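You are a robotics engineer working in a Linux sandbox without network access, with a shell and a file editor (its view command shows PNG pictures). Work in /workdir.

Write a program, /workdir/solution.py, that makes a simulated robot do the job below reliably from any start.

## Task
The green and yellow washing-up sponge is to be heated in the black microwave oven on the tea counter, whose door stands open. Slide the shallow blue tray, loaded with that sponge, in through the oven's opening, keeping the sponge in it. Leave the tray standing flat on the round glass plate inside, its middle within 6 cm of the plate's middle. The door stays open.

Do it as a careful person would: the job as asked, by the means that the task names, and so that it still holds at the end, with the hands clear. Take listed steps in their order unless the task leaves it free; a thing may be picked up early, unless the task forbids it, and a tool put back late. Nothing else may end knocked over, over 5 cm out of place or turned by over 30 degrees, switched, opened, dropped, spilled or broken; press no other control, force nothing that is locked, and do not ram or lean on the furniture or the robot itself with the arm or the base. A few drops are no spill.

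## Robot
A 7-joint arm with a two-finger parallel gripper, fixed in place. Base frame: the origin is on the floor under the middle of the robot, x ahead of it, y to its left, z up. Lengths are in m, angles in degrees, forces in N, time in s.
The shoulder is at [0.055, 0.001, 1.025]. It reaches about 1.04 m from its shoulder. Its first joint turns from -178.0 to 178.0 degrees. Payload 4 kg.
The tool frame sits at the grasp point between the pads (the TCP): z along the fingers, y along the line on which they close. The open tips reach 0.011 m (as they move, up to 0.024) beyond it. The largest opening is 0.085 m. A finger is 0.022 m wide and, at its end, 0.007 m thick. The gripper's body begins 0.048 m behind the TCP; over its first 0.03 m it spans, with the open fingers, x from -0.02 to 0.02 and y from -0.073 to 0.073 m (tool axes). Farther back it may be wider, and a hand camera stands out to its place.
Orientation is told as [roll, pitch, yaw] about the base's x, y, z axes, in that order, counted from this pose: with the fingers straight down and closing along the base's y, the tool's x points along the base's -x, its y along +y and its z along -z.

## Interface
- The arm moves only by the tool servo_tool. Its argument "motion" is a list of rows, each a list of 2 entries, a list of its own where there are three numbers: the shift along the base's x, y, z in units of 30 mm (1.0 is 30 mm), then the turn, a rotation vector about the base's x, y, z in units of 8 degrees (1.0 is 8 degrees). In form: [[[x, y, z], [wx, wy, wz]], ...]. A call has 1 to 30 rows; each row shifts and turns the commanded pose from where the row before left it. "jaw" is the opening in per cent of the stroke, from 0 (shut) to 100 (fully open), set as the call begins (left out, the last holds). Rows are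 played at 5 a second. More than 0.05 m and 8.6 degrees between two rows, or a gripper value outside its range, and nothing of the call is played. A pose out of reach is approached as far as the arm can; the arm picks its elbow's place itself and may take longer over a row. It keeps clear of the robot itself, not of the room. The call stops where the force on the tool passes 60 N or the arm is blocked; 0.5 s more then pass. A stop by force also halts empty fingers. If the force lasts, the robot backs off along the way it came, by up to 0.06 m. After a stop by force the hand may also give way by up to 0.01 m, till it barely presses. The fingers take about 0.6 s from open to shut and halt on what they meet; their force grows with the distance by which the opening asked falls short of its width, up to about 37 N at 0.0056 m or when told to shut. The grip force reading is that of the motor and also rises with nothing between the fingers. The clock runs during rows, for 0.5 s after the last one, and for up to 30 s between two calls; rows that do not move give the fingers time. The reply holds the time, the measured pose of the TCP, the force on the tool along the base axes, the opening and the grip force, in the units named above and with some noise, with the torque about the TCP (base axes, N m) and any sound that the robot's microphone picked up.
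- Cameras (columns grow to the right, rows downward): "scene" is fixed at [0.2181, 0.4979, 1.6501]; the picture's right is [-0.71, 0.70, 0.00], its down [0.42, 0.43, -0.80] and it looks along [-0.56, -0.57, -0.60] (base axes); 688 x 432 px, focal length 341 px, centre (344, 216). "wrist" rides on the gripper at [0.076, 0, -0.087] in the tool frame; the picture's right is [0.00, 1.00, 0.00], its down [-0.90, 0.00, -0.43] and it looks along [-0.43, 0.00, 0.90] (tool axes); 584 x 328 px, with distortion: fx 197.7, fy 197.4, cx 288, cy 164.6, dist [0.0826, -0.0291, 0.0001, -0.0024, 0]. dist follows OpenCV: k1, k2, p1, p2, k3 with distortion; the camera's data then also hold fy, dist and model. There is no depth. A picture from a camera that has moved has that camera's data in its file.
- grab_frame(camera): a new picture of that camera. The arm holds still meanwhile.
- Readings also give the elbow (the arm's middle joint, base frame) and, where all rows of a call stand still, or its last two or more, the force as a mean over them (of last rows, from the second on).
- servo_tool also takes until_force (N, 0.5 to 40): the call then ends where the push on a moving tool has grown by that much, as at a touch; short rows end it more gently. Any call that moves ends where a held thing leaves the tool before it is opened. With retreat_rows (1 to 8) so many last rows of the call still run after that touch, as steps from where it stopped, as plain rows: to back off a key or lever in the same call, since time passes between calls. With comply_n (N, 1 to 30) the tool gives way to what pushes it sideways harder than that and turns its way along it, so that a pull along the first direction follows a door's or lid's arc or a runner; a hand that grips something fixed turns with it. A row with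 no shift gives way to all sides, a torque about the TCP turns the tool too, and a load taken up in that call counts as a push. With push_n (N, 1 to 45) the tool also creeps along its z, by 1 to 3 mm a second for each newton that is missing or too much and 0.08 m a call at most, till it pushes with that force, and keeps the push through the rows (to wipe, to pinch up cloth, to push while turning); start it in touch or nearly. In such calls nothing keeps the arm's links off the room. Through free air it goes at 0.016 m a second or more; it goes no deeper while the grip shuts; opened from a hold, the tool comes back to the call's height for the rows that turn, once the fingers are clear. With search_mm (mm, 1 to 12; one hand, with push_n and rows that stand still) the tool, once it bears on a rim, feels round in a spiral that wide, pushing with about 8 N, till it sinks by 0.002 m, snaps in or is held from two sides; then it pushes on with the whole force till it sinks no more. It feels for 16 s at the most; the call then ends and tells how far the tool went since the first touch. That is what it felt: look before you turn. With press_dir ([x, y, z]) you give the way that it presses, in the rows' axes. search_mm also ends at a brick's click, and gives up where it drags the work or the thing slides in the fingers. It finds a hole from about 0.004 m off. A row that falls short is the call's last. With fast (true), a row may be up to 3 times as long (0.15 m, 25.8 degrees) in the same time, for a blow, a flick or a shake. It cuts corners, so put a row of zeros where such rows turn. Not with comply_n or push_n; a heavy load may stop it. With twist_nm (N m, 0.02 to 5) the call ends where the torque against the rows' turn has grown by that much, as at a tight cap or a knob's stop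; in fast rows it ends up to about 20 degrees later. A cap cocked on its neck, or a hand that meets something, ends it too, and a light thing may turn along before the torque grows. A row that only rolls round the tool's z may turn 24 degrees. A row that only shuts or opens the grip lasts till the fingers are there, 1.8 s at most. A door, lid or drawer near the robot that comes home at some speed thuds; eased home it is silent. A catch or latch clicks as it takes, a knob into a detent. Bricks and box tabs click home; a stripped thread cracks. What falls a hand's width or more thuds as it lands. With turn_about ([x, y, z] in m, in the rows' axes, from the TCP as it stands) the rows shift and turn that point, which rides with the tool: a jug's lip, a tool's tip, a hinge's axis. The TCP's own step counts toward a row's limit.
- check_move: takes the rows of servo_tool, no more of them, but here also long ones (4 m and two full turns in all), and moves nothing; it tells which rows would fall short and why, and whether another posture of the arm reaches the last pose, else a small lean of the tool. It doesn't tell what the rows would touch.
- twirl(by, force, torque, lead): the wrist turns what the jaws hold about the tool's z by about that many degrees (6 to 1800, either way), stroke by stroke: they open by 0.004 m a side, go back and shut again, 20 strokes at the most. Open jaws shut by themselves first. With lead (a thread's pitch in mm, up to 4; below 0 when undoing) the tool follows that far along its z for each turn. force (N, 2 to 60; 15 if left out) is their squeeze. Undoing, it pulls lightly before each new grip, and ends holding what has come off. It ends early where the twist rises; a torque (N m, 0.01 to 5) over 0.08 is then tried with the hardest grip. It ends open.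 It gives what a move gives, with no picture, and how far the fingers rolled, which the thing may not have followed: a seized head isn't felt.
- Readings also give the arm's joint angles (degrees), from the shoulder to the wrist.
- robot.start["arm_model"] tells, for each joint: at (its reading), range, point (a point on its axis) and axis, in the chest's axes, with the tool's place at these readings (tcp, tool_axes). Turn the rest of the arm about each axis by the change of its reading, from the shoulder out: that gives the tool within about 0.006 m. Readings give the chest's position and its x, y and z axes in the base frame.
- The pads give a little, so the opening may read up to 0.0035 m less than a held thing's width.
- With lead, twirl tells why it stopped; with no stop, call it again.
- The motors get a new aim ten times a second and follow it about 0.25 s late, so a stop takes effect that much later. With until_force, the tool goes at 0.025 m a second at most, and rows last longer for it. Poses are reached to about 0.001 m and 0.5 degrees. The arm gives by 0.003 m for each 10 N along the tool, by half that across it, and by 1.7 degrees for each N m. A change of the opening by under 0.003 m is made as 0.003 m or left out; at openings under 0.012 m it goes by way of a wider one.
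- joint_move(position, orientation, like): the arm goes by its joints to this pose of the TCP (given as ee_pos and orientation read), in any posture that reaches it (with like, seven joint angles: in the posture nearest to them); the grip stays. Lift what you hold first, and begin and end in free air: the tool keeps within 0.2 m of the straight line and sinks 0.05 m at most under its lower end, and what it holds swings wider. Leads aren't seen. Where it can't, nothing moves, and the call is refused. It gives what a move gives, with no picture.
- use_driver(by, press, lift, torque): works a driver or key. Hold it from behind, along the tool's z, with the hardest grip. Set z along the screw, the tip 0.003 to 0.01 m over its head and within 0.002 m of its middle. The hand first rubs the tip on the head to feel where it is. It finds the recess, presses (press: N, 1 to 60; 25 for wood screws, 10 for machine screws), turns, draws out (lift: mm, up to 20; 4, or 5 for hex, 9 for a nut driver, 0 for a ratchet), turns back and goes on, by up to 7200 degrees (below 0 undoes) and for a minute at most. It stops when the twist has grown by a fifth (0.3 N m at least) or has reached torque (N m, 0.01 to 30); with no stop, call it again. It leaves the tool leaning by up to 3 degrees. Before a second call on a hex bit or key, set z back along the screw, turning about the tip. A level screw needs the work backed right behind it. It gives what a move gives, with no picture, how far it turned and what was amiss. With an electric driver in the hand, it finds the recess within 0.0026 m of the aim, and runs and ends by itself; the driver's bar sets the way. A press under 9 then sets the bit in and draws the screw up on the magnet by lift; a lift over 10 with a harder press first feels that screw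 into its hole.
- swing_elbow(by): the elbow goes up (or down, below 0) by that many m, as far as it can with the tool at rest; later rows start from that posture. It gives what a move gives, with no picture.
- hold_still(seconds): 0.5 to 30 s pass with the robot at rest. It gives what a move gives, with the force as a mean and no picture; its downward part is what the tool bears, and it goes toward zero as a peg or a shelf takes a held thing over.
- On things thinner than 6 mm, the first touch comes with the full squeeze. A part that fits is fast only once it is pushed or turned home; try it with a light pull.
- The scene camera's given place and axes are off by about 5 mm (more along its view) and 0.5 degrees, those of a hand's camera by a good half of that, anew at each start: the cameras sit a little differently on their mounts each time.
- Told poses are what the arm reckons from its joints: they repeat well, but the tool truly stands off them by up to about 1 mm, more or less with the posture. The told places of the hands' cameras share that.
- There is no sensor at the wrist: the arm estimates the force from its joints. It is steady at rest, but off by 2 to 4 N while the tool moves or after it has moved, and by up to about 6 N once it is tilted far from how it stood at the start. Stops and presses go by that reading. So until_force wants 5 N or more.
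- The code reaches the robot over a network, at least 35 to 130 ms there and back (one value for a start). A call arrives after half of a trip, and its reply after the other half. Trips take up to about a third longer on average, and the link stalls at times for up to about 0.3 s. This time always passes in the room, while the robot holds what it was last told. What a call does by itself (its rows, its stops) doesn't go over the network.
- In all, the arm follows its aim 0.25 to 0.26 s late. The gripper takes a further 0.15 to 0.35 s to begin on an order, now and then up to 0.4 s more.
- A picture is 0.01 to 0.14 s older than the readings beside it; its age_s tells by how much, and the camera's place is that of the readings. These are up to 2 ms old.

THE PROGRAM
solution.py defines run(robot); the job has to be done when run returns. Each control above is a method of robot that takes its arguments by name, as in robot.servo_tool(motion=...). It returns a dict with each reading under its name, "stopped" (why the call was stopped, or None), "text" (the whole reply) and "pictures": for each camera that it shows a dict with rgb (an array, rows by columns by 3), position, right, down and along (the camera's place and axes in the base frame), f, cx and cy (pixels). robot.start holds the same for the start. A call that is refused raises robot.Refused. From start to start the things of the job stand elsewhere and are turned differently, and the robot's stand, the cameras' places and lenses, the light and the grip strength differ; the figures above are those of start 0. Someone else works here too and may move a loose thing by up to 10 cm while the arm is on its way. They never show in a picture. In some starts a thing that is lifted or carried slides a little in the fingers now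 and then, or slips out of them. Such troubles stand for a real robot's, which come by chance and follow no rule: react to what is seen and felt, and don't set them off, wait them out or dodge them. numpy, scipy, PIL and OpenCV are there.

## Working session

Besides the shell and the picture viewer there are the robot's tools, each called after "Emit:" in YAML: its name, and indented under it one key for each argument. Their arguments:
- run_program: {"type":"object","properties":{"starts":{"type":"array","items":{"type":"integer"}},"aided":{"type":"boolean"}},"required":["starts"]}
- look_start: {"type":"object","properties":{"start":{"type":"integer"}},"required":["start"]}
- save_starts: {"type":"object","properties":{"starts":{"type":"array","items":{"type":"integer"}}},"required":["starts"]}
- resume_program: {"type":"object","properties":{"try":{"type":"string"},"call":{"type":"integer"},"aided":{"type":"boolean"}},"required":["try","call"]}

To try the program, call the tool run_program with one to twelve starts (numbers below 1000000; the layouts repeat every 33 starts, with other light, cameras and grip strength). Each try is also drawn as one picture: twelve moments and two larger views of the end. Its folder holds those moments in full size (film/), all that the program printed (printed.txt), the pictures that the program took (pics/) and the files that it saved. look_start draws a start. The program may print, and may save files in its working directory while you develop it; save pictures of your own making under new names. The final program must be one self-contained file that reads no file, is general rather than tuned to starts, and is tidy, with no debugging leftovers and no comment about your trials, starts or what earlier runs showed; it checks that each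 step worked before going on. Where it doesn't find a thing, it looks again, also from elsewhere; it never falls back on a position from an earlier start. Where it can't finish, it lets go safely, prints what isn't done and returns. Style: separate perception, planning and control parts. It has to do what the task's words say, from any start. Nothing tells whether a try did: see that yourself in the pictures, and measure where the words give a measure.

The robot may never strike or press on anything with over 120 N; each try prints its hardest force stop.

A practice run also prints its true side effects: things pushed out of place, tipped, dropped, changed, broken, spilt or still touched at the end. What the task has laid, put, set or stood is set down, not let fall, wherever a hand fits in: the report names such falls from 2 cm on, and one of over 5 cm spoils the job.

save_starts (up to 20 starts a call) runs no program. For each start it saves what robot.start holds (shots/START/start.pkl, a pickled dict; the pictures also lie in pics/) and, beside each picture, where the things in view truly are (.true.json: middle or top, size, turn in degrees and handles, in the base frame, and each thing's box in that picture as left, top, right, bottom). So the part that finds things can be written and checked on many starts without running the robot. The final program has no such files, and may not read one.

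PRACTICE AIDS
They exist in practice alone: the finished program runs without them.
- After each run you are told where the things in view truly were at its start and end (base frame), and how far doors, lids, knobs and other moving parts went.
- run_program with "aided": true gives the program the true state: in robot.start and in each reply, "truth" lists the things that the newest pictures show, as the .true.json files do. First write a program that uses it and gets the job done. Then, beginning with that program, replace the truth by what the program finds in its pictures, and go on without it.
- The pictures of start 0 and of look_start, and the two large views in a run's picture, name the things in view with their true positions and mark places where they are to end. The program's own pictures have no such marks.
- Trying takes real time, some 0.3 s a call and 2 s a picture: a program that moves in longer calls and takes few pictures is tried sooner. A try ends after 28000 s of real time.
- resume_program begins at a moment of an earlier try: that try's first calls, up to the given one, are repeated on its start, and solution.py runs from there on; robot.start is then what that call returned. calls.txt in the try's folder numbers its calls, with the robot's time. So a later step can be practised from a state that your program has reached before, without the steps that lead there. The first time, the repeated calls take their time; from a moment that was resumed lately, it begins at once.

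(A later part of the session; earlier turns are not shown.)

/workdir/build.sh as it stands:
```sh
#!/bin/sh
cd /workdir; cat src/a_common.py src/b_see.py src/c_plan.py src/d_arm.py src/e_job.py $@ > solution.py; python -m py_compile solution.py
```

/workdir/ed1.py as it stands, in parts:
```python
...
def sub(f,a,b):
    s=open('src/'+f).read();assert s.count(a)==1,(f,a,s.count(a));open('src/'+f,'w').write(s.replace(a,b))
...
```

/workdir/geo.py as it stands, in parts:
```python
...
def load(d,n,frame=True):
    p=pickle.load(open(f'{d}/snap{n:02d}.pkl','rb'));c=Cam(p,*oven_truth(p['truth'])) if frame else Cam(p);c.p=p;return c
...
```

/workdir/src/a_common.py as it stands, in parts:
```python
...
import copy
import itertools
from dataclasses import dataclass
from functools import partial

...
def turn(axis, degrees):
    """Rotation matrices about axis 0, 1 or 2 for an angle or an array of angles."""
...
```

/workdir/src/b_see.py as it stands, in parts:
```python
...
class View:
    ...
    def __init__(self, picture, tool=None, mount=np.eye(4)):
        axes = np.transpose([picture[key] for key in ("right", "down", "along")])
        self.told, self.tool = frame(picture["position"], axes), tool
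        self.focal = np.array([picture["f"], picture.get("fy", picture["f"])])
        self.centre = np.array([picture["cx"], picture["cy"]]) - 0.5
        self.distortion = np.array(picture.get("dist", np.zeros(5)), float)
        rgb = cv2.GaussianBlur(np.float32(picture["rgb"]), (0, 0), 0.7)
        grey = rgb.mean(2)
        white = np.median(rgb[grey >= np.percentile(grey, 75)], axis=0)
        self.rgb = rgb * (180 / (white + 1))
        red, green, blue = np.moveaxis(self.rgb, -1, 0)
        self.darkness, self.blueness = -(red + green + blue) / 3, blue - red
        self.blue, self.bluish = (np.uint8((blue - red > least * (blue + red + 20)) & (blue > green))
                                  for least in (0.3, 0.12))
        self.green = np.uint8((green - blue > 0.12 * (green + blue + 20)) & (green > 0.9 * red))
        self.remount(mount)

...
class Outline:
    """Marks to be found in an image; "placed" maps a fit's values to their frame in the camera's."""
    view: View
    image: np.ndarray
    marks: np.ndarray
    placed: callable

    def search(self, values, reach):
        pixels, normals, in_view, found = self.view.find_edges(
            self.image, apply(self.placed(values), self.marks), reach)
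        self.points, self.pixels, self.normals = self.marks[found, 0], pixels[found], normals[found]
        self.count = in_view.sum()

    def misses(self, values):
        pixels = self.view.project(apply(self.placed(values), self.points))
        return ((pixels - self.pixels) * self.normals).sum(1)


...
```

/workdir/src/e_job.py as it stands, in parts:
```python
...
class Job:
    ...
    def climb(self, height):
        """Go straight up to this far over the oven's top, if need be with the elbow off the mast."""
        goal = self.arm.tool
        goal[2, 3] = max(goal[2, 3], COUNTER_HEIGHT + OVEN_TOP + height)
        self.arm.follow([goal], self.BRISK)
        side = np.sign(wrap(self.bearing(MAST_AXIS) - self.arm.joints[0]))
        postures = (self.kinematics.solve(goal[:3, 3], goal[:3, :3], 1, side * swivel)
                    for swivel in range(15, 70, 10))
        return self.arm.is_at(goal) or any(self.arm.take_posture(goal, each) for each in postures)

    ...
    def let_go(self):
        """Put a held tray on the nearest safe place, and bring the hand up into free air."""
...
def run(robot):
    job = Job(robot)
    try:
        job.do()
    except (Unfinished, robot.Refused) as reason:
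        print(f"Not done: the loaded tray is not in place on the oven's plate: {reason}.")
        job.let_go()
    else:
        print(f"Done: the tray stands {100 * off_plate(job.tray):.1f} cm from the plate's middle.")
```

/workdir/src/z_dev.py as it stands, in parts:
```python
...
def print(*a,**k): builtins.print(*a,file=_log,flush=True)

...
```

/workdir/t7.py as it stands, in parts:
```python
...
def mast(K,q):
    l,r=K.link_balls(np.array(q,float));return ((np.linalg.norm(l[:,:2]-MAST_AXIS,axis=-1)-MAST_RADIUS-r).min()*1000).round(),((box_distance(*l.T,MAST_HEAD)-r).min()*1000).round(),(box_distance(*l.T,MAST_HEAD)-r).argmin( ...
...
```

```bash
cd /workdir && cat src/c_plan.py
```

```text
# ======================================================================================
# Planning. A "pose" is (x, y, z, heading, dip, roll) of the tool in the oven frame.
# ======================================================================================

LEVEL_TOOL = np.array([[0.0, 0, 1], [0, -1, 0], [1, 0, 0]])  # fingers along x, camera on top
POSE_SCALE = np.array([1, 1, 1, 0.003, 0.003, 0.003])  # metres that a degree is worth
FINGER_TIP, FINGER_HALF = 0.024, 0.011  # beyond the TCP, and to either side of it
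LOW_DIP = 29.0  # lets the fingers clear the tray's near wall and the camera the oven's roof
HOVER = 0.038  # from a grip up to where the fingers are clear of the tray
OVERHEAD = OVEN_TOP + 0.096  # from this height on the hand is in free air


def mirrored(balls):
    return np.array(sorted({(x, s * y, z, r) for x, y, z, r in balls for s in (1, -1)}))


# Balls (x, y, z, radius) that cover the nearly shut hand (tool frame) and the tray (its frame).
HAND_BALLS = mirrored([
    (0, 0.007, 0.013, 0.013), (0, 0.008, -0.005, 0.014), (0, 0.020, -0.028, 0.021),
    (0, 0.035, -0.050, 0.021), (0, 0.048, -0.068, 0.020), (0, 0, -0.075, 0.030),
    (0, 0.010, -0.100, 0.038), (0, 0, -0.130, 0.040), (0, 0, -0.160, 0.041),
    (0, 0, -0.190, 0.041), (0, 0, -0.220, 0.041), (0, 0, -0.250, 0.045), (0, 0, -0.280, 0.052),
    (-0.043, 0, -0.090, 0.016), (-0.043, 0, -0.106, 0.016),
    (0.079, 0, -0.099, 0.021), (0.060, 0, -0.150, 0.020), (0.060, 0.030, -0.150, 0.020)])
TRAY_BALLS = np.array(
    [(x, y, 0.015, 0.015) for x in np.linspace(-0.066, 0.066, 5)
     for y in np.linspace(-0.046, 0.046, 4)] + [(*point, 0.0) for point in corners(TRAY)])
# The camera mast of the robot's stand, in the base frame.
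MAST_AXIS, MAST_RADIUS = np.array([-0.06, 0.18]), 0.028
MAST_HEAD = ((-0.08, 0.05), (0.10, 0.26), (1.48, 1.59))


def pose_axes(poses):
    poses = np.asarray(poses, float)
    return turn(2, poses[..., 3]) @ turn(0, poses[..., 5]) @ turn(1, poses[..., 4]) @ LEVEL_TOOL


def pose_frame(pose):
    return frame(pose[:3], pose_axes(pose))


def frame_pose(tool):
    heading, roll, dip = Rotation.from_matrix(tool[:3, :3] @ LEVEL_TOOL.T).as_euler("ZXY", True)
    return np.array([*tool[:3, 3], heading, dip, roll])


def shifted(pose, ahead=0.0, left=0.0, up=0.0):
    return pose + np.r_[turn(2, pose[3]) @ [ahead, left, up], 0, 0, 0]


def finger_depth(dip):
    """How far the shut fingers reach below the TCP."""
    return FINGER_TIP * np.sin(np.radians(dip)) + FINGER_HALF * abs(np.cos(np.radians(dip)))


def holding(place, held):
    """The pose, square to a place, that brings a tray there; "held" is its frame in the tool's."""
    pose = frame_pose(inverse(held)) * [1, 1, 1, 1, 1, 0]
    points = apply(pose_frame(pose) @ held, corners(TRAY))
    pose[:3] -= [*points.mean(0)[:2], points[:, 2].min()]
    return frame_pose(place @ pose_frame(pose))


def densify(path, step=0.007):
    """Poses along a path, no farther apart than the step."""
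    result = [np.asarray(path[0], float)]
    for pose in path[1:]:
        change = pose - result[-1]
        change[3] = wrap(change[3])
        count = int(np.linalg.norm(change * POSE_SCALE) / step) + 1
        result.extend(result[-1] + np.outer(np.arange(1, count + 1) / count, change))
    return np.array(result)


def box_distance(x, y, z, box):
    gaps = [np.maximum(low - value, value - high) for value, (low, high) in zip((x, y, z), box)]
    outside = np.sqrt(sum(np.maximum(gap, 0) ** 2 for gap in gaps))
    return outside + np.minimum(np.maximum(np.maximum(gaps[0], gaps[1]), gaps[2]), 0)


class Kinematics:
    """The arm as a ball shoulder, an elbow and a ball wrist, in the base frame."""

    AXES = ((2, 1), (1, 1), (2, -1), (1, 1), (2, -1), (1, 1), (2, -1))

    def __init__(self, start):
        model = start["arm_model"]
        points = np.array([*model["point"], model["tcp"]]) + start["chest position"]
        self.shoulder = np.array([*points[0, :2], points[1, 2]])
        self.upper, self.fore, self.hand = np.linalg.norm(np.diff(points[1::2], axis=0), axis=1)
        self.limits = np.array(model["range"])

    def chain(self, joints):
        """A point on each joint's axis followed by the TCP, the joints' axes, the tool's axes."""
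        lengths = (0, 0, self.upper, 0, self.fore, 0, self.hand)
        points, axes, link = [self.shoulder + 0 * joints[..., :3]], [], np.eye(3)
        for index, ((axis, sign), length) in enumerate(zip(self.AXES, lengths)):
            link = link @ turn(axis, sign * joints[..., index])
            axes.append(sign * link[..., axis])
            points.append(points[-1] + length * link[..., 2])
        return np.stack(points, -2), np.stack(axes, -2), link * [-1, -1, 1]

    def tool(self, joints):
        points, _, axes = self.chain(joints)
        return frame(points[-1], axes)

    def solve(self, position, axes, bend, swivel):
        """Joint angles for a sign of the wrist's bend and a swivel of the elbow from the top."""
        def ball_joint(matrix, sign):
            return [np.arctan2(sign * matrix[..., 1, 2], sign * matrix[..., 0, 2]),
                    sign * np.arccos(np.clip(matrix[..., 2, 2], -1, 1)),
                    np.arctan2(sign * matrix[..., 2, 1], -sign * matrix[..., 2, 0])]

        x, y, z = np.moveaxis(position - self.hand * axes[..., 2] - self.shoulder, -1, 0)
        excess = x * x + y * y + z * z - self.upper ** 2 - self.fore ** 2
        fold = np.arccos(np.clip(excess / (2 * self.upper * self.fore), -1, 1))
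        bearing, slope, lift = np.degrees([
            np.arctan2(y, x), np.arctan2(np.hypot(x, y), z),
            np.arctan2(self.fore * np.sin(fold), self.upper + self.fore * np.cos(fold))])
        upper = turn(2, bearing) @ turn(1, slope) @ turn(2, swivel) @ turn(1, -lift)
        wrist = np.swapaxes(upper @ turn(1, np.degrees(fold)), -1, -2) @ axes * [-1, -1, 1]
        angles = ball_joint(upper, np.where(slope < lift, -1, 1)) + [fold] + ball_joint(wrist, bend)
        return np.degrees(np.stack(angles, -1)) * [sign for _, sign in self.AXES]

    def track(self, joints, positions, axes):
        """The joint angles along a run of tool poses, moved least, as the robot moves them."""
        joints = joints + np.zeros(positions.shape[:-2] + (7,))
        result = []
        for step in range(positions.shape[-2]):
            points, pivots, tool = self.chain(joints)
            levers = points[..., -1:, :] - points[..., :-1, :]
            rates = np.concatenate([np.cross(pivots, levers), pivots], -1)
            twist = axes[..., step, :, :] @ np.swapaxes(tool, -1, -2)
            twist = (twist - np.swapaxes(twist, -1, -2))[..., (2, 0, 1), (1, 2, 0)] / 2
            error = np.concatenate([positions[..., step, :] - points[..., -1, :], twist], -1)
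            gram = np.swapaxes(rates, -1, -2) @ rates + 1e-4 * np.eye(6)
            joints = joints + np.degrees(rates @ np.linalg.solve(gram, error[..., None]))[..., 0]
            result.append(joints)
        return np.stack(result, -2)

    def link_balls(self, joints):
        """Centres and radii of balls that cover the upper arm, elbow, forearm and wrist."""
        points, pivots, _ = self.chain(joints)
        elbow, wrist = points[..., 3, :], points[..., 5, :]
        balls = [(elbow + share * (self.shoulder - elbow), 0.055) for share in (0.2, 0.35, 0.5)]
        balls += [(elbow + side * pivots[..., 3, :], 0.058) for side in (-0.03, 0.03)]
        balls += [(elbow + share * (wrist - elbow), radius) for share, radius in (
            (0.2, 0.062), (0.37, 0.053), (0.53, 0.047), (0.68, 0.047), (0.83, 0.054))]
        balls += [(wrist + side * pivots[..., 5, :], 0.045) for side in (-0.025, 0.025)]
        centres, radii = zip(*balls)
        return np.stack(centres, -2), np.array(radii)

    def joint_room(self, joints):
        """How far the joints are from their ends, as a length."""
        spare = np.minimum(joints - self.limits[:, 0], self.limits[:, 1] - joints)
        return np.minimum((spare * [2, 2, 2, 4, 1.5, 3, 1.5]).min(-1), joints[..., 3] - 6) / 1000


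@dataclass(frozen=True)
class Grip:
    """A pinch of the left (side 1) or right (-1) wall, seen so many quarter turns from x."""
    quarter: int
    side: int
    dip: float
    along: float

    @property
    def held(self):
        """The tray's frame in the tool frame."""
        heading = 90.0 * self.quarter
        across = self.side * (TRAY_HALF[1 - self.quarter % 2] - TRAY_WALL / 2)
        position = turn(2, heading) @ [self.along, across, 0.008 + finger_depth(self.dip)]
        return inverse(pose_frame([*position, heading, self.dip, 0.0]))

    def pose(self, tray):
        return holding(tray, self.held)

    def spares(self, sponge):
        """Whether the inner finger passes by the sponge, given as its frame in the tray's."""
        top = level_grid(*(np.linspace(-half, half, 20) for half in SPONGE_HALF), 0)
        points = apply(self.held @ sponge, top)
        return not np.any((np.abs(points[..., 1]) < 0.018) & (np.linalg.norm(points, axis=2) < 0.03))

    def sweep(self, tray):
        """Poses that take the shut fingers in over the wall and push the sponge away from it."""
        steps = ((-0.006, HOVER), (-0.006, 0.0235), (0.011, 0.0235), (0.012, 0.019), (0.016, 0.019),
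                 (0.011, HOVER), (0, HOVER))
        return [shifted(self.pose(tray), 0, -self.side * inward, up) for inward, up in steps]

    def way_out(self, tray, pose=None):
        """Poses from the grip, or from this pose, till the hand is clear of tray and oven."""
        grip = self.pose(tray)
        path = [grip if pose is None else pose]
        steps = ((0, 0, 0), (0, HOVER, 0))
        if is_inside(tray):  # a flatter hand lifts the fingers and keeps the camera low
            steps = ((0, 0, 0), (0, 0.012, 5), (0.015, 0.024, 12), (0.08, 0.028, 12),
                     (0.115, 0.04, 5))
        for back, up, flatter in steps:
            step = shifted(path[0], -back, 0.003 * self.side)
            step[2], step[4] = max(step[2], grip[2] + up), min(step[4], self.dip - flatter)
            path.append(step)
        return path


LOW_GRIPS = [Grip(quarter, side, LOW_DIP, 0.052 - TRAY_HALF[quarter % 2])
             for quarter in range(4) for side in (1, -1)]
STEEP_GRIPS = [Grip(quarter, side, dip, along) for quarter in range(4) for side in (1, -1)
               for dip in (38, 50, 62, 75, 88, 100, 115) for along in (-0.02, 0.0, 0.025)]


@dataclass
class Transfer:
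    """One lift of the tray: into the oven, or to a place on the counter for a new grip."""
    grip: Grip
    posture: np.ndarray  # joint angles at the top of the descent
    descent: list
    carry: list
    places: list  # the tray's frames from the end of the carry to where it is set down


def entry_places(yaw):
    """The tray's frames: before and in the opening, over and on the plate's edge, at its middle."""
    nose = apply(level_frame([0, 0, 0], yaw), corners(TRAY))[:, 0].max()
    x, y, z = PLATE_MIDDLE
    lag = max(TRAY_HALF[0] - nose - 0.005, 0)
    return [level_frame([depth - lag, y, z + height], yaw) for depth, height in (
        (-0.065, 0.10), (0.02, 0.045), (0.072, 0.025), (0.078, 0), (x - 0.022, 0))]


def place_on_plate(tray):
    """The frame on the plate under a carried tray, or None if it would not stand there."""
    if is_inside(tray) and off_plate(tray) < PLATE_RADIUS - 0.008:
        return level_frame([*tray[:2, 3], PLATE_MIDDLE[2]], yaw_of(tray))
    return None


def push_path(tray):
    """Poses that put the fingertips behind a tray on the plate and push it to the middle."""
    x, y, _ = PLATE_MIDDLE - tray[:3, 3]
    quarter = round((np.degrees(np.arctan2(y, abs(x))) - yaw_of(tray)) / 90)
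    heading = wrap(yaw_of(tray) + 90 * quarter)
    first = shifted(np.array([*tray[:3, 3], heading, LOW_DIP, 0]), -TRAY_HALF[quarter % 2] - 0.027,
                    up=finger_depth(LOW_DIP) + 0.004)
    last = first + [x - 0.015, y, 0, 0, 0, 0]
    return [shifted(first, -0.015, up=HOVER), shifted(first, -0.015), first, last]


class Planner:
    """Finds grips and paths that keep the arm, the hand and its load clear of the room."""

    LOW, HIGH, CELL = np.array([-0.65, -0.65, 0.0]), np.array([0.40, 0.70, 0.50]), 0.005
    WANTED, AMPLE, LEAST = 0.045, 0.017, 0.007  # room to the nearest obstacle
    ARM_ONLY = (0, 0, 0, 1, 1, 1)  # slack on the parts of the rooms that leaves out hand and load
    UNDER_WAY = (0, 0.02, 0, 0, 0, 0)  # the robot itself steers its elbow a little off the mast

    def __init__(self, kinematics, oven, door_angle):
        self.kinematics, self.oven = kinematics, oven
        self.shoulder = apply(inverse(oven), kinematics.shoulder)
        self.random = np.random.default_rng(0)
        x, y, z = np.ix_(*(np.arange(low, high, self.CELL).astype(np.float32)
                           for low, high in zip(self.LOW, self.HIGH)))
        cos, sin, _ = turn(2, door_angle)[:, 0].astype(np.float32)
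        swung = (cos * x - sin * y, sin * x + cos * y, z)
        self.fixed = np.minimum(box_distance(*swung, DOOR), box_distance(*swung, DOOR_HANDLE))
        for box in OVEN_PARTS:
            self.fixed = np.minimum(self.fixed, box_distance(x, y, z, np.float32(box)))
        self.field = self.fixed

    # ---- room

    def set_clutter(self, points):
        """Take these points of loose things, and all that is below them, as obstacles."""
        cells = np.round((points - self.LOW) / self.CELL).astype(int)
        cells = cells[((cells >= 0) & (cells < self.fixed.shape)).all(1)]
        self.field = self.fixed.copy()
        if len(cells):
            low = np.maximum(cells.min(0) - 22, 0) * [1, 1, 0]
            part = self.field[tuple(map(slice, low, cells.max(0) + 23))]
            free = np.ones(part.shape, bool)
            for x, y, z in cells - low:
                free[x, y, :z + 1] = False
            np.minimum(part, ndimage.distance_transform_edt(free) * self.CELL, out=part)

    def distance(self, points):
        cells = np.moveaxis((points - self.LOW) / self.CELL, -1, 0)
        return ndimage.map_coordinates(self.field, cells, order=1, mode="nearest")

    def in_base(self, poses):
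        return apply(self.oven, poses[..., :3]), self.oven[:3, :3] @ pose_axes(poses)

    def rooms(self, poses, joints, held=None):
        """Along the last axis, the room of: joints, arm to mast, arm, hand, hand to counter, load."""
        axes = np.swapaxes(pose_axes(poses), -1, -2)
        links, radii = self.kinematics.link_balls(joints)
        mast = np.minimum(np.linalg.norm(links[..., :2] - MAST_AXIS, axis=-1) - MAST_RADIUS,
                          box_distance(*np.moveaxis(links, -1, 0), MAST_HEAD))
        links = apply(inverse(self.oven), links)
        parts = [mast - radii, np.minimum(self.distance(links), links[..., 2]) - radii]
        hand, radii = poses[..., None, :3] + HAND_BALLS[:, :3] @ axes, HAND_BALLS[:, 3]
        parts += [self.distance(hand) - radii, 4 * (hand[..., 2] - radii)]
        if held is not None:
            load = poses[..., None, :3] + apply(held, TRAY_BALLS[:, :3]) @ axes
            load[..., 2] -= np.clip((load[..., 2] - 0.1) / 4, 0, 0.02)  # it may sink in the fingers
            parts.append(np.minimum(self.distance(load), load[..., 2] + 0.02) - TRAY_BALLS[:, 3])
        wrist = poses[..., :3] - self.kinematics.hand * axes[..., 2, :] - self.shoulder
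        reach = self.kinematics.upper + self.kinematics.fore - np.linalg.norm(wrist, axis=-1)
        joint_room = np.minimum(self.kinematics.joint_room(joints), 2 * reach)
        return np.stack([joint_room] + [part.min(-1) for part in parts], -1)

    def rehearse(self, path, joints, held=None, slack=(0,) * 6):
        """The least room along a path that begins at these joint angles, and the last angles."""
        poses = densify(path)
        joints = self.kinematics.track(joints, *self.in_base(poses))
        rooms = self.rooms(poses, joints, held).min(0)
        return (rooms + slack[:len(rooms)]).min(), joints[-1]

    def postures(self, poses, bend, swivels=(0, -15, 15, -30, 30, -50, 50)):
        """For each pose the roomiest joint angles with this bend of the wrist, and their room."""
        joints = np.array([self.kinematics.solve(*self.in_base(poses), bend, swivel)
                           for swivel in swivels])
        rooms = np.array([self.rooms(poses, angles) for angles in joints])
        strain = self.strain(rooms) + 0.01 * np.abs(swivels)[:, None]
        choice = strain.argmin(0), np.arange(len(poses))
        return joints[choice], rooms[choice].min(-1)

    def strain(self, rooms):
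        """A cost that grows steeply as the rooms along the last axis shrink."""
        lack = np.maximum(1 - rooms / self.WANTED, 0)
        return 30 * (lack * np.minimum(lack, 1.5) ** 3).sum(-1)

    def swing_room(self, joints, goal):
        """The least room while all joints turn evenly to the goal."""
        steps = np.linspace(joints, goal, 25)
        to_oven = inverse(self.oven)
        poses = np.array([frame_pose(to_oven @ self.kinematics.tool(step)) for step in steps])
        return self.rooms(poses, steps)[:, 2:].min()

    # ---- paths

    def route(self, start, joints, goal=None, held=None):
        """A short, roomy path and its least room. With no goal it leads up into free air."""
        end = np.r_[start[:2], max(OVERHEAD, start[2]), start[3:]] if goal is None else goal.copy()
        end[3] = start[3] + wrap(end[3] - start[3])
        best = [start, end]
        best_room = self.rehearse(best, joints, held)[0]
        enough = min(0.022, self.rooms(start, joints, held).min() - 0.002)
        if best_room >= enough:
            return best, best_room
        seeds = []
        across = goal is not None and start[1] * end[1] < 0
        for radial in (0.0, 0.5, 1.0):
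            seed = start + np.outer([0, 0.1, 0.5, 0.9, 1, 1] if across else np.arange(1, 7) / 6,
                                    end - start)
            if across:
                seed[1:4, 2] = OVEN_TOP + 0.085
                seed[[0, 4], 2] = (seed[[0, 4], 2] + seed[2, 2]) / 2
            ease = radial * np.array([0, 0.7, 1, 0.7, 0.3, 0] if goal is not None
                                     else [0, 0.1, 0.3, 0.6, 0.9, 1])
            outward = seed[:, :2] - self.shoulder[:2]
            bearing = np.degrees(np.arctan2(outward[:, 1], outward[:, 0]))
            seed[:, 3] += ease * np.clip(wrap(bearing - seed[:, 3]), -35, 35)
            seed[:, 4] -= ease * np.clip(seed[:, 4] - 45, 0, 40 if held is None else 20)
            seed[:, 0] -= ease * np.clip(seed[:, 0] + 0.12, 0, 0.1)
            seeds.append(seed)
        for seed in seeds:
            path = self.improve(start, joints, seed, goal is None, held)
            room = self.rehearse(path, joints, held)[0]
            if room > best_room:
                best, best_room = path, room
            if best_room >= min(enough, self.AMPLE):
                break
        return best, best_room

    def improve(self, start, joints, vias, free_end, held, count=60):
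        """Cross-entropy search over the poses of a path."""
        spread = np.tile([0.025, 0.025, 0.025, 10, 6, 4], (len(vias), 1))
        spread[-1] *= np.array([1, 1, 0, 1, 1, 1]) * free_end
        shares = np.arange(1, 8)[:, None] / 7
        best = vias
        for _ in range(40):
            tries = vias + spread * self.random.standard_normal((count,) + vias.shape)
            tries[0], tries[1] = best, vias
            paths = np.concatenate([np.tile(start, (count, 1, 1)), tries], 1)
            legs = np.diff(paths, axis=1)
            lengths = np.linalg.norm(legs * POSE_SCALE, axis=-1)
            poses = (paths[:, :-1, None] + shares * legs[:, :, None]).reshape(count, -1, 6)
            angles = self.kinematics.track(joints, *self.in_base(poses))
            strain = 1 + self.strain(self.rooms(poses, angles, held))
            if held is not None:
                axes = pose_axes(poses)
                tilt = np.degrees(np.arccos(np.clip(axes[..., 2, :] @ held[:3, 2], -1, 1)))
                overhang = COUNTER_EDGE + 0.09 - poses[..., 0] - axes[..., 0, :] @ held[:3, 3]
                strain += tilt / 5 + (tilt / 16) ** 4 + 40 * np.maximum(overhang, 0)
            weights = np.repeat(lengths + 0.03, len(shares), axis=1) / len(shares)
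            travel = np.abs(np.diff(angles, axis=1)).max(-1)
            cost = ((weights * strain).sum(1) + 0.1 * strain[:, -1] + 2 * (lengths ** 2).sum(1)
                    + 1e-4 * (travel * np.minimum(travel, 30)).sum(1))
            elite = tries[np.argsort(cost)[:count // 6]]
            spread = 0.7 * spread + 0.3 * np.sqrt(((elite - vias) ** 2).mean(0))
            best, vias = elite[0], elite.mean(0)
        return [start, *best]

    def viewpoints(self, eye, target, joints, count=1500):
        """Postures, best first, from which the hand camera sees the target from near the eye."""
        poses = self.random.uniform([-0.1, -0.1, -0.05, -30, 15, 0], [0.1, 0.1, 0.05, 100, 85, 0],
                                    (count, 6))
        poses[:, :3] *= self.random.uniform(0, 1.5, (count, 1))
        off = np.linalg.norm(poses[:, :3], axis=1)
        poses[:, :3] += eye
        poses[:, 2] = np.maximum(poses[:, 2], OVERHEAD)
        sight = np.einsum("ni,nij->nj", target - poses[:, :3], pose_axes(poses)) - HAND_CAMERA
        sight /= np.linalg.norm(sight, axis=1, keepdims=True)
        cost = (off / 0.04) ** 2 + (((sight - [-0.12, 0, 1]) / [0.1, 0.25, 0.1]) ** 2).sum(1)
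        angles, costs = [], []
        for bend in (1, -1):
            postures, rooms = self.postures(poses, bend, (0, -25, 25))
            angles.extend(postures)
            costs.extend(cost + 3 * self.strain(rooms[:, None])
                         + np.abs(postures - joints).max(1) / 40)
        return [angles[index] for index in np.argsort(costs)[:6]]

    def sidesteps(self, pose, joints):
        """Two roomy poses close by, at right angles, for pictures that give depth."""
        steps = [pose + np.r_[turn(2, angle) @ [0.06, 0, 0], 0, 0, 0] for angle in range(0, 360, 45)]
        rooms = np.array([self.rehearse([pose, step], joints)[0] for step in steps])
        best = np.minimum(rooms, np.roll(rooms, 2)).argmax()
        return steps[best], steps[best - 2]

    # ---- transfers

    def holds(self, grips, tray):
        """(room, grip, joint angles over the grip) of the grips that the arm can take."""
        grips = [grip for grip in grips if abs(grip.pose(tray)[5]) < 10]
        poses = np.array([grip.pose(tray) for grip in grips]).reshape(-1, 6)
        result = []
        for bend in (-1, 1):
            for grip, joints, room in zip(grips, *self.postures(poses, bend)):
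                if room >= self.LEAST:
                    room, joints = self.rehearse(grip.way_out(tray), joints)
                    result.append((room, grip, joints))
        return result

    def regrip_places(self):
        """Frames on the counter before the oven, and the room for a low grip at each."""
        places = [level_frame([x, y, 0], yaw) for x in (-0.11, -0.09, -0.075)
                  for y in np.arange(-0.29, -0.10, 0.03) for yaw in (-20, -10, 0, 10, 20, 30, 40)]
        own = [(self.distance(apply(place, TRAY_BALLS[:, :3])) - TRAY_BALLS[:, 3]).min()
               for place in places]
        rooms = [self.postures(np.array([grip.pose(place) for place in places]), -1, (0,))[1]
                 for grip in LOW_GRIPS[:2]]
        return places, np.minimum(own, np.max(rooms, 0))

    def regrip_place(self, grip, heading, bend):
        """The place that suits both this grip and the low one that is to follow."""
        places, rooms = self.regrip_places()
        places += [place @ level_frame([0, 0, 0], 180) for place in places]
        poses = np.array([grip.pose(place) for place in places])
        rooms = np.minimum(np.tile(rooms, 2), self.postures(poses, bend, (0,))[1])
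        awkward = (wrap(poses[:, 3] - heading) / 30) ** 2 + np.abs(poses[:, 1] + 0.18) / 0.1
        return places[np.argmax(np.minimum(rooms, 0.03) - 0.001 * awkward)]

    def lift_off(self, pose, joints, held):
        """A pose over the grip that also takes the tray away from what it stands close to."""
        shifts = np.array([(x, y, HOVER, 0, 0, 0) for x in (0, -0.01, 0.01)
                           for y in (0, -0.008, 0.008, -0.016, 0.016)])
        strain = self.strain(self.rooms(pose + shifts, np.tile(joints, (len(shifts), 1)), held))
        return pose + shifts[np.argmin(strain + 100 * np.linalg.norm(shifts[:, :2], axis=1))]

    def descent(self, pose, joints):
        """A posture in free air, the path down to this pose and these joint angles, its room."""
        ascent, room = self.route(pose, joints)
        return self.rehearse(ascent, joints)[1], ascent[::-1], room

    def complete(self, tray, grip, joints):
        """The whole transfer with this grip, and its least room."""
        held, way_out = grip.held, grip.way_out(tray)
        pose, hover = way_out[0], way_out[-1]
        if grip.dip == LOW_DIP:
            places = entry_places(-90.0 * grip.quarter)
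        else:
            place = self.regrip_place(grip, hover[3], np.sign(joints[5]))
            places = [frame([0, 0, HOVER]) @ place, place]
        ending = [*map(grip.pose, places), *grip.way_out(places[-1])]
        lifted = self.lift_off(pose, joints, held)
        lifted_joints = self.rehearse([*way_out[::-1], lifted], joints)[1]
        carry, room = self.route(lifted, lifted_joints, ending[0], held)
        room = min(room, self.rehearse(carry + ending, lifted_joints, slack=self.ARM_ONLY)[0])
        if room < self.LEAST:
            return None, 0.0
        posture, descent, descent_room = self.descent(hover, joints)
        return Transfer(grip, posture, descent, carry, places), min(room, descent_room)

    def transfers(self, tray):
        """Yield ways to move the tray: roomy ones first, and of those the direct ones first."""
        def merit(hold):
            room, grip, joints = hold
            wrist = np.abs(joints[[4, 6]]).max() / 90
            return min(room, 0.028) - 0.002 * (grip.quarter % 2 + grip.dip / 40 + wrist)

        tight = []
        for grips, tries in ((LOW_GRIPS, 3), (STEEP_GRIPS, 6)):
            holds = sorted(self.holds(grips, tray), key=merit, reverse=True)
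            for room, grip, joints in holds[:1] + holds[:tries]:  # the best gets a second search
                transfer, path_room = self.complete(tray, grip, joints)
                room = min(room, path_room + 0.002)
                if room >= self.AMPLE:
                    yield transfer
                elif room >= self.LEAST:
                    tight.append((room, transfer))
            tight.sort(key=lambda entry: entry[0])
            while tight and (grips is STEEP_GRIPS or is_before_oven(tray)):
                yield tight.pop()[1]
```

```bash
cd /workdir && cat ed1.py && python - <<'EOF'
from ed1 import sub
sub('src/b_see.py','''        self.blue, self.bluish = (np.uint8((blue - red > least * (blue + red + 20)) & (blue > green))
                                  for least in (0.3, 0.12))
''','''        tint = (blue > green) * (blue - red) / (blue + red + 20)
        self.blue, self.bluish = np.uint8(tint > 0.3), np.uint8(tint > 0.12)
''')
sub('src/b_see.py','''"""Marks to be found in an image; "placed" maps a fit's values to their frame in the camera's."""''',
 '''"""Marks to find in an image; "placed" maps a fit's values to their frame in the camera's."""''')
sub('src/c_plan.py','''        return not np.any((np.abs(points[..., 1]) < 0.018) & (np.linalg.norm(points, axis=2) < 0.03))
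''','''        near = np.linalg.norm(points, axis=2) < 0.03
        return not np.any(near & (np.abs(points[..., 1]) < 0.018))
''')
sub('src/c_plan.py','''"""Along the last axis, the room of: joints, arm to mast, arm, hand, hand to counter, load."""''',
 '''"""On the last axis, the room of: joints, arm to mast, arm, hand, hand to counter, load."""''')
sub('src/c_plan.py','''        steps = [pose + np.r_[turn(2, angle) @ [0.06, 0, 0], 0, 0, 0] for angle in range(0, 360, 45)]
''','''        steps = [pose + np.r_[0.06 * turn(2, angle)[:, 0], 0, 0, 0] for angle in range(0, 360, 45)]
''')
sub('src/e_job.py','''"""Go straight up to this far over the oven's top, if need be with the elbow off the mast."""''',
 '''"""Go straight up to this far over the oven, if need be with the elbow off the mast."""''')
sub('src/e_job.py','''        job.let_go()
    else:''','''        with suppress(robot.Refused):
            job.let_go()
    else:''')
sub('src/a_common.py','''import itertools
from dataclasses''','''import itertools
from contextlib import suppress
from dataclasses''')
EOF
./build.sh && wc -l solution.py && awk 'length>100{print FILENAME": "FNR": "length}' solution.py; python - <<'EOF'
for n in range(5000,5040): print(n, n%33, end=' | ')
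EOF
```

```text
import re
def sub(f,a,b):
    s=open('src/'+f).read();assert s.count(a)==1,(f,a,s.count(a));open('src/'+f,'w').write(s.replace(a,b))
def between(f,a,b,new):
    s=open('src/'+f).read();i=s.index(a);j=s.index(b,i) if b else len(s);open('src/'+f,'w').write(s[:i]+new+s[j:])
1467 solution.py
solution.py: 194: 101
solution.py: 252: 101
solution.py: 711: 101
solution.py: 821: 102
solution.py: 953: 101
solution.py: 1206: 101
5000 17 | 5001 18 | 5002 19 | 5003 20 | 5004 21 | 5005 22 | 5006 23 | 5007 24 | 5008 25 | 5009 26 | 5010 27 | 5011 28 | 5012 29 | 5013 30 | 5014 31 | 5015 32 | 5016 0 | 5017 1 | 5018 2 | 5019 3 | 5020 4 | 5021 5 | 5022 6 | 5023 7 | 5024 8 | 5025 9 | 5026 10 | 5027 11 | 5028 12 | 5029 13 | 5030 14 | 5031 15 | 5032 16 | 5033 17 | 5034 18 | 5035 19 | 5036 20 | 5037 21 | 5038 22 | 5039 23 | Traceback (most recent call last):
  File "<stdin>", line 2, in <module>
  File "/workdir/ed1.py", line 3, in sub
    s=open('src/'+f).read();assert s.count(a)==1,(f,a,s.count(a));open('src/'+f,'w').write(s.replace(a,b))
      ~~~~^^^^^^^^^^
FileNotFoundError: [Errno 2] No such file or directory: 'src/src/b_see.py'
```

```bash
cd /workdir && python - <<'EOF'
from ed1 import sub
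sub('b_see.py','''        self.blue, self.bluish = (np.uint8((blue - red > least * (blue + red + 20)) & (blue > green))
                                  for least in (0.3, 0.12))
''','''        tint = (blue > green) * (blue - red) / (blue + red + 20)
        self.blue, self.bluish = np.uint8(tint > 0.3), np.uint8(tint > 0.12)
''')
sub('b_see.py','''"""Marks to be found in an image; "placed" maps a fit's values to their frame in the camera's."""''',
 '''"""Marks to find in an image; "placed" maps a fit's values to their frame in the camera's."""''')
sub('c_plan.py','''        return not np.any((np.abs(points[..., 1]) < 0.018) & (np.linalg.norm(points, axis=2) < 0.03))
''','''        near = np.linalg.norm(points, axis=2) < 0.03
        return not np.any(near & (np.abs(points[..., 1]) < 0.018))
''')
sub('c_plan.py','''"""Along the last axis, the room of: joints, arm to mast, arm, hand, hand to counter, load."""''',
 '''"""On the last axis, the room of: joints, arm to mast, arm, hand, hand to counter, load."""''')
sub('c_plan.py','''        steps = [pose + np.r_[turn(2, angle) @ [0.06, 0, 0], 0, 0, 0] for angle in range(0, 360, 45)]
''','''        steps = [pose + np.r_[0.06 * turn(2, angle)[:, 0], 0, 0, 0] for angle in range(0, 360, 45)]
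''')
sub('e_job.py','''"""Go straight up to this far over the oven's top, if need be with the elbow off the mast."""''',
 '''"""Go straight up to this far over the oven, if need be with the elbow off the mast."""''')
sub('e_job.py','''        job.let_go()
    else:''','''        with suppress(robot.Refused):
            job.let_go()
    else:''')
sub('a_common.py','''import itertools
from dataclasses''','''import itertools
from contextlib import suppress
from dataclasses''')
EOF
./build.sh && wc -l solution.py && awk 'length>100{print FILENAME": "FNR": "length}' solution.py; tail -15 solution.py; cp solution.py old/final_candidate_1.py
```

```text
1470 solution.py
                self.set_down(place)
        if self.planner is not None:
            self.rise()


def run(robot):
    job = Job(robot)
    try:
        job.do()
    except (Unfinished, robot.Refused) as reason:
        print(f"Not done: the loaded tray is not in place on the oven's plate: {reason}.")
        with suppress(robot.Refused):
            job.let_go()
    else:
        print(f"Done: the tray stands {100 * off_plate(job.tray):.1f} cm from the plate's middle.")
```

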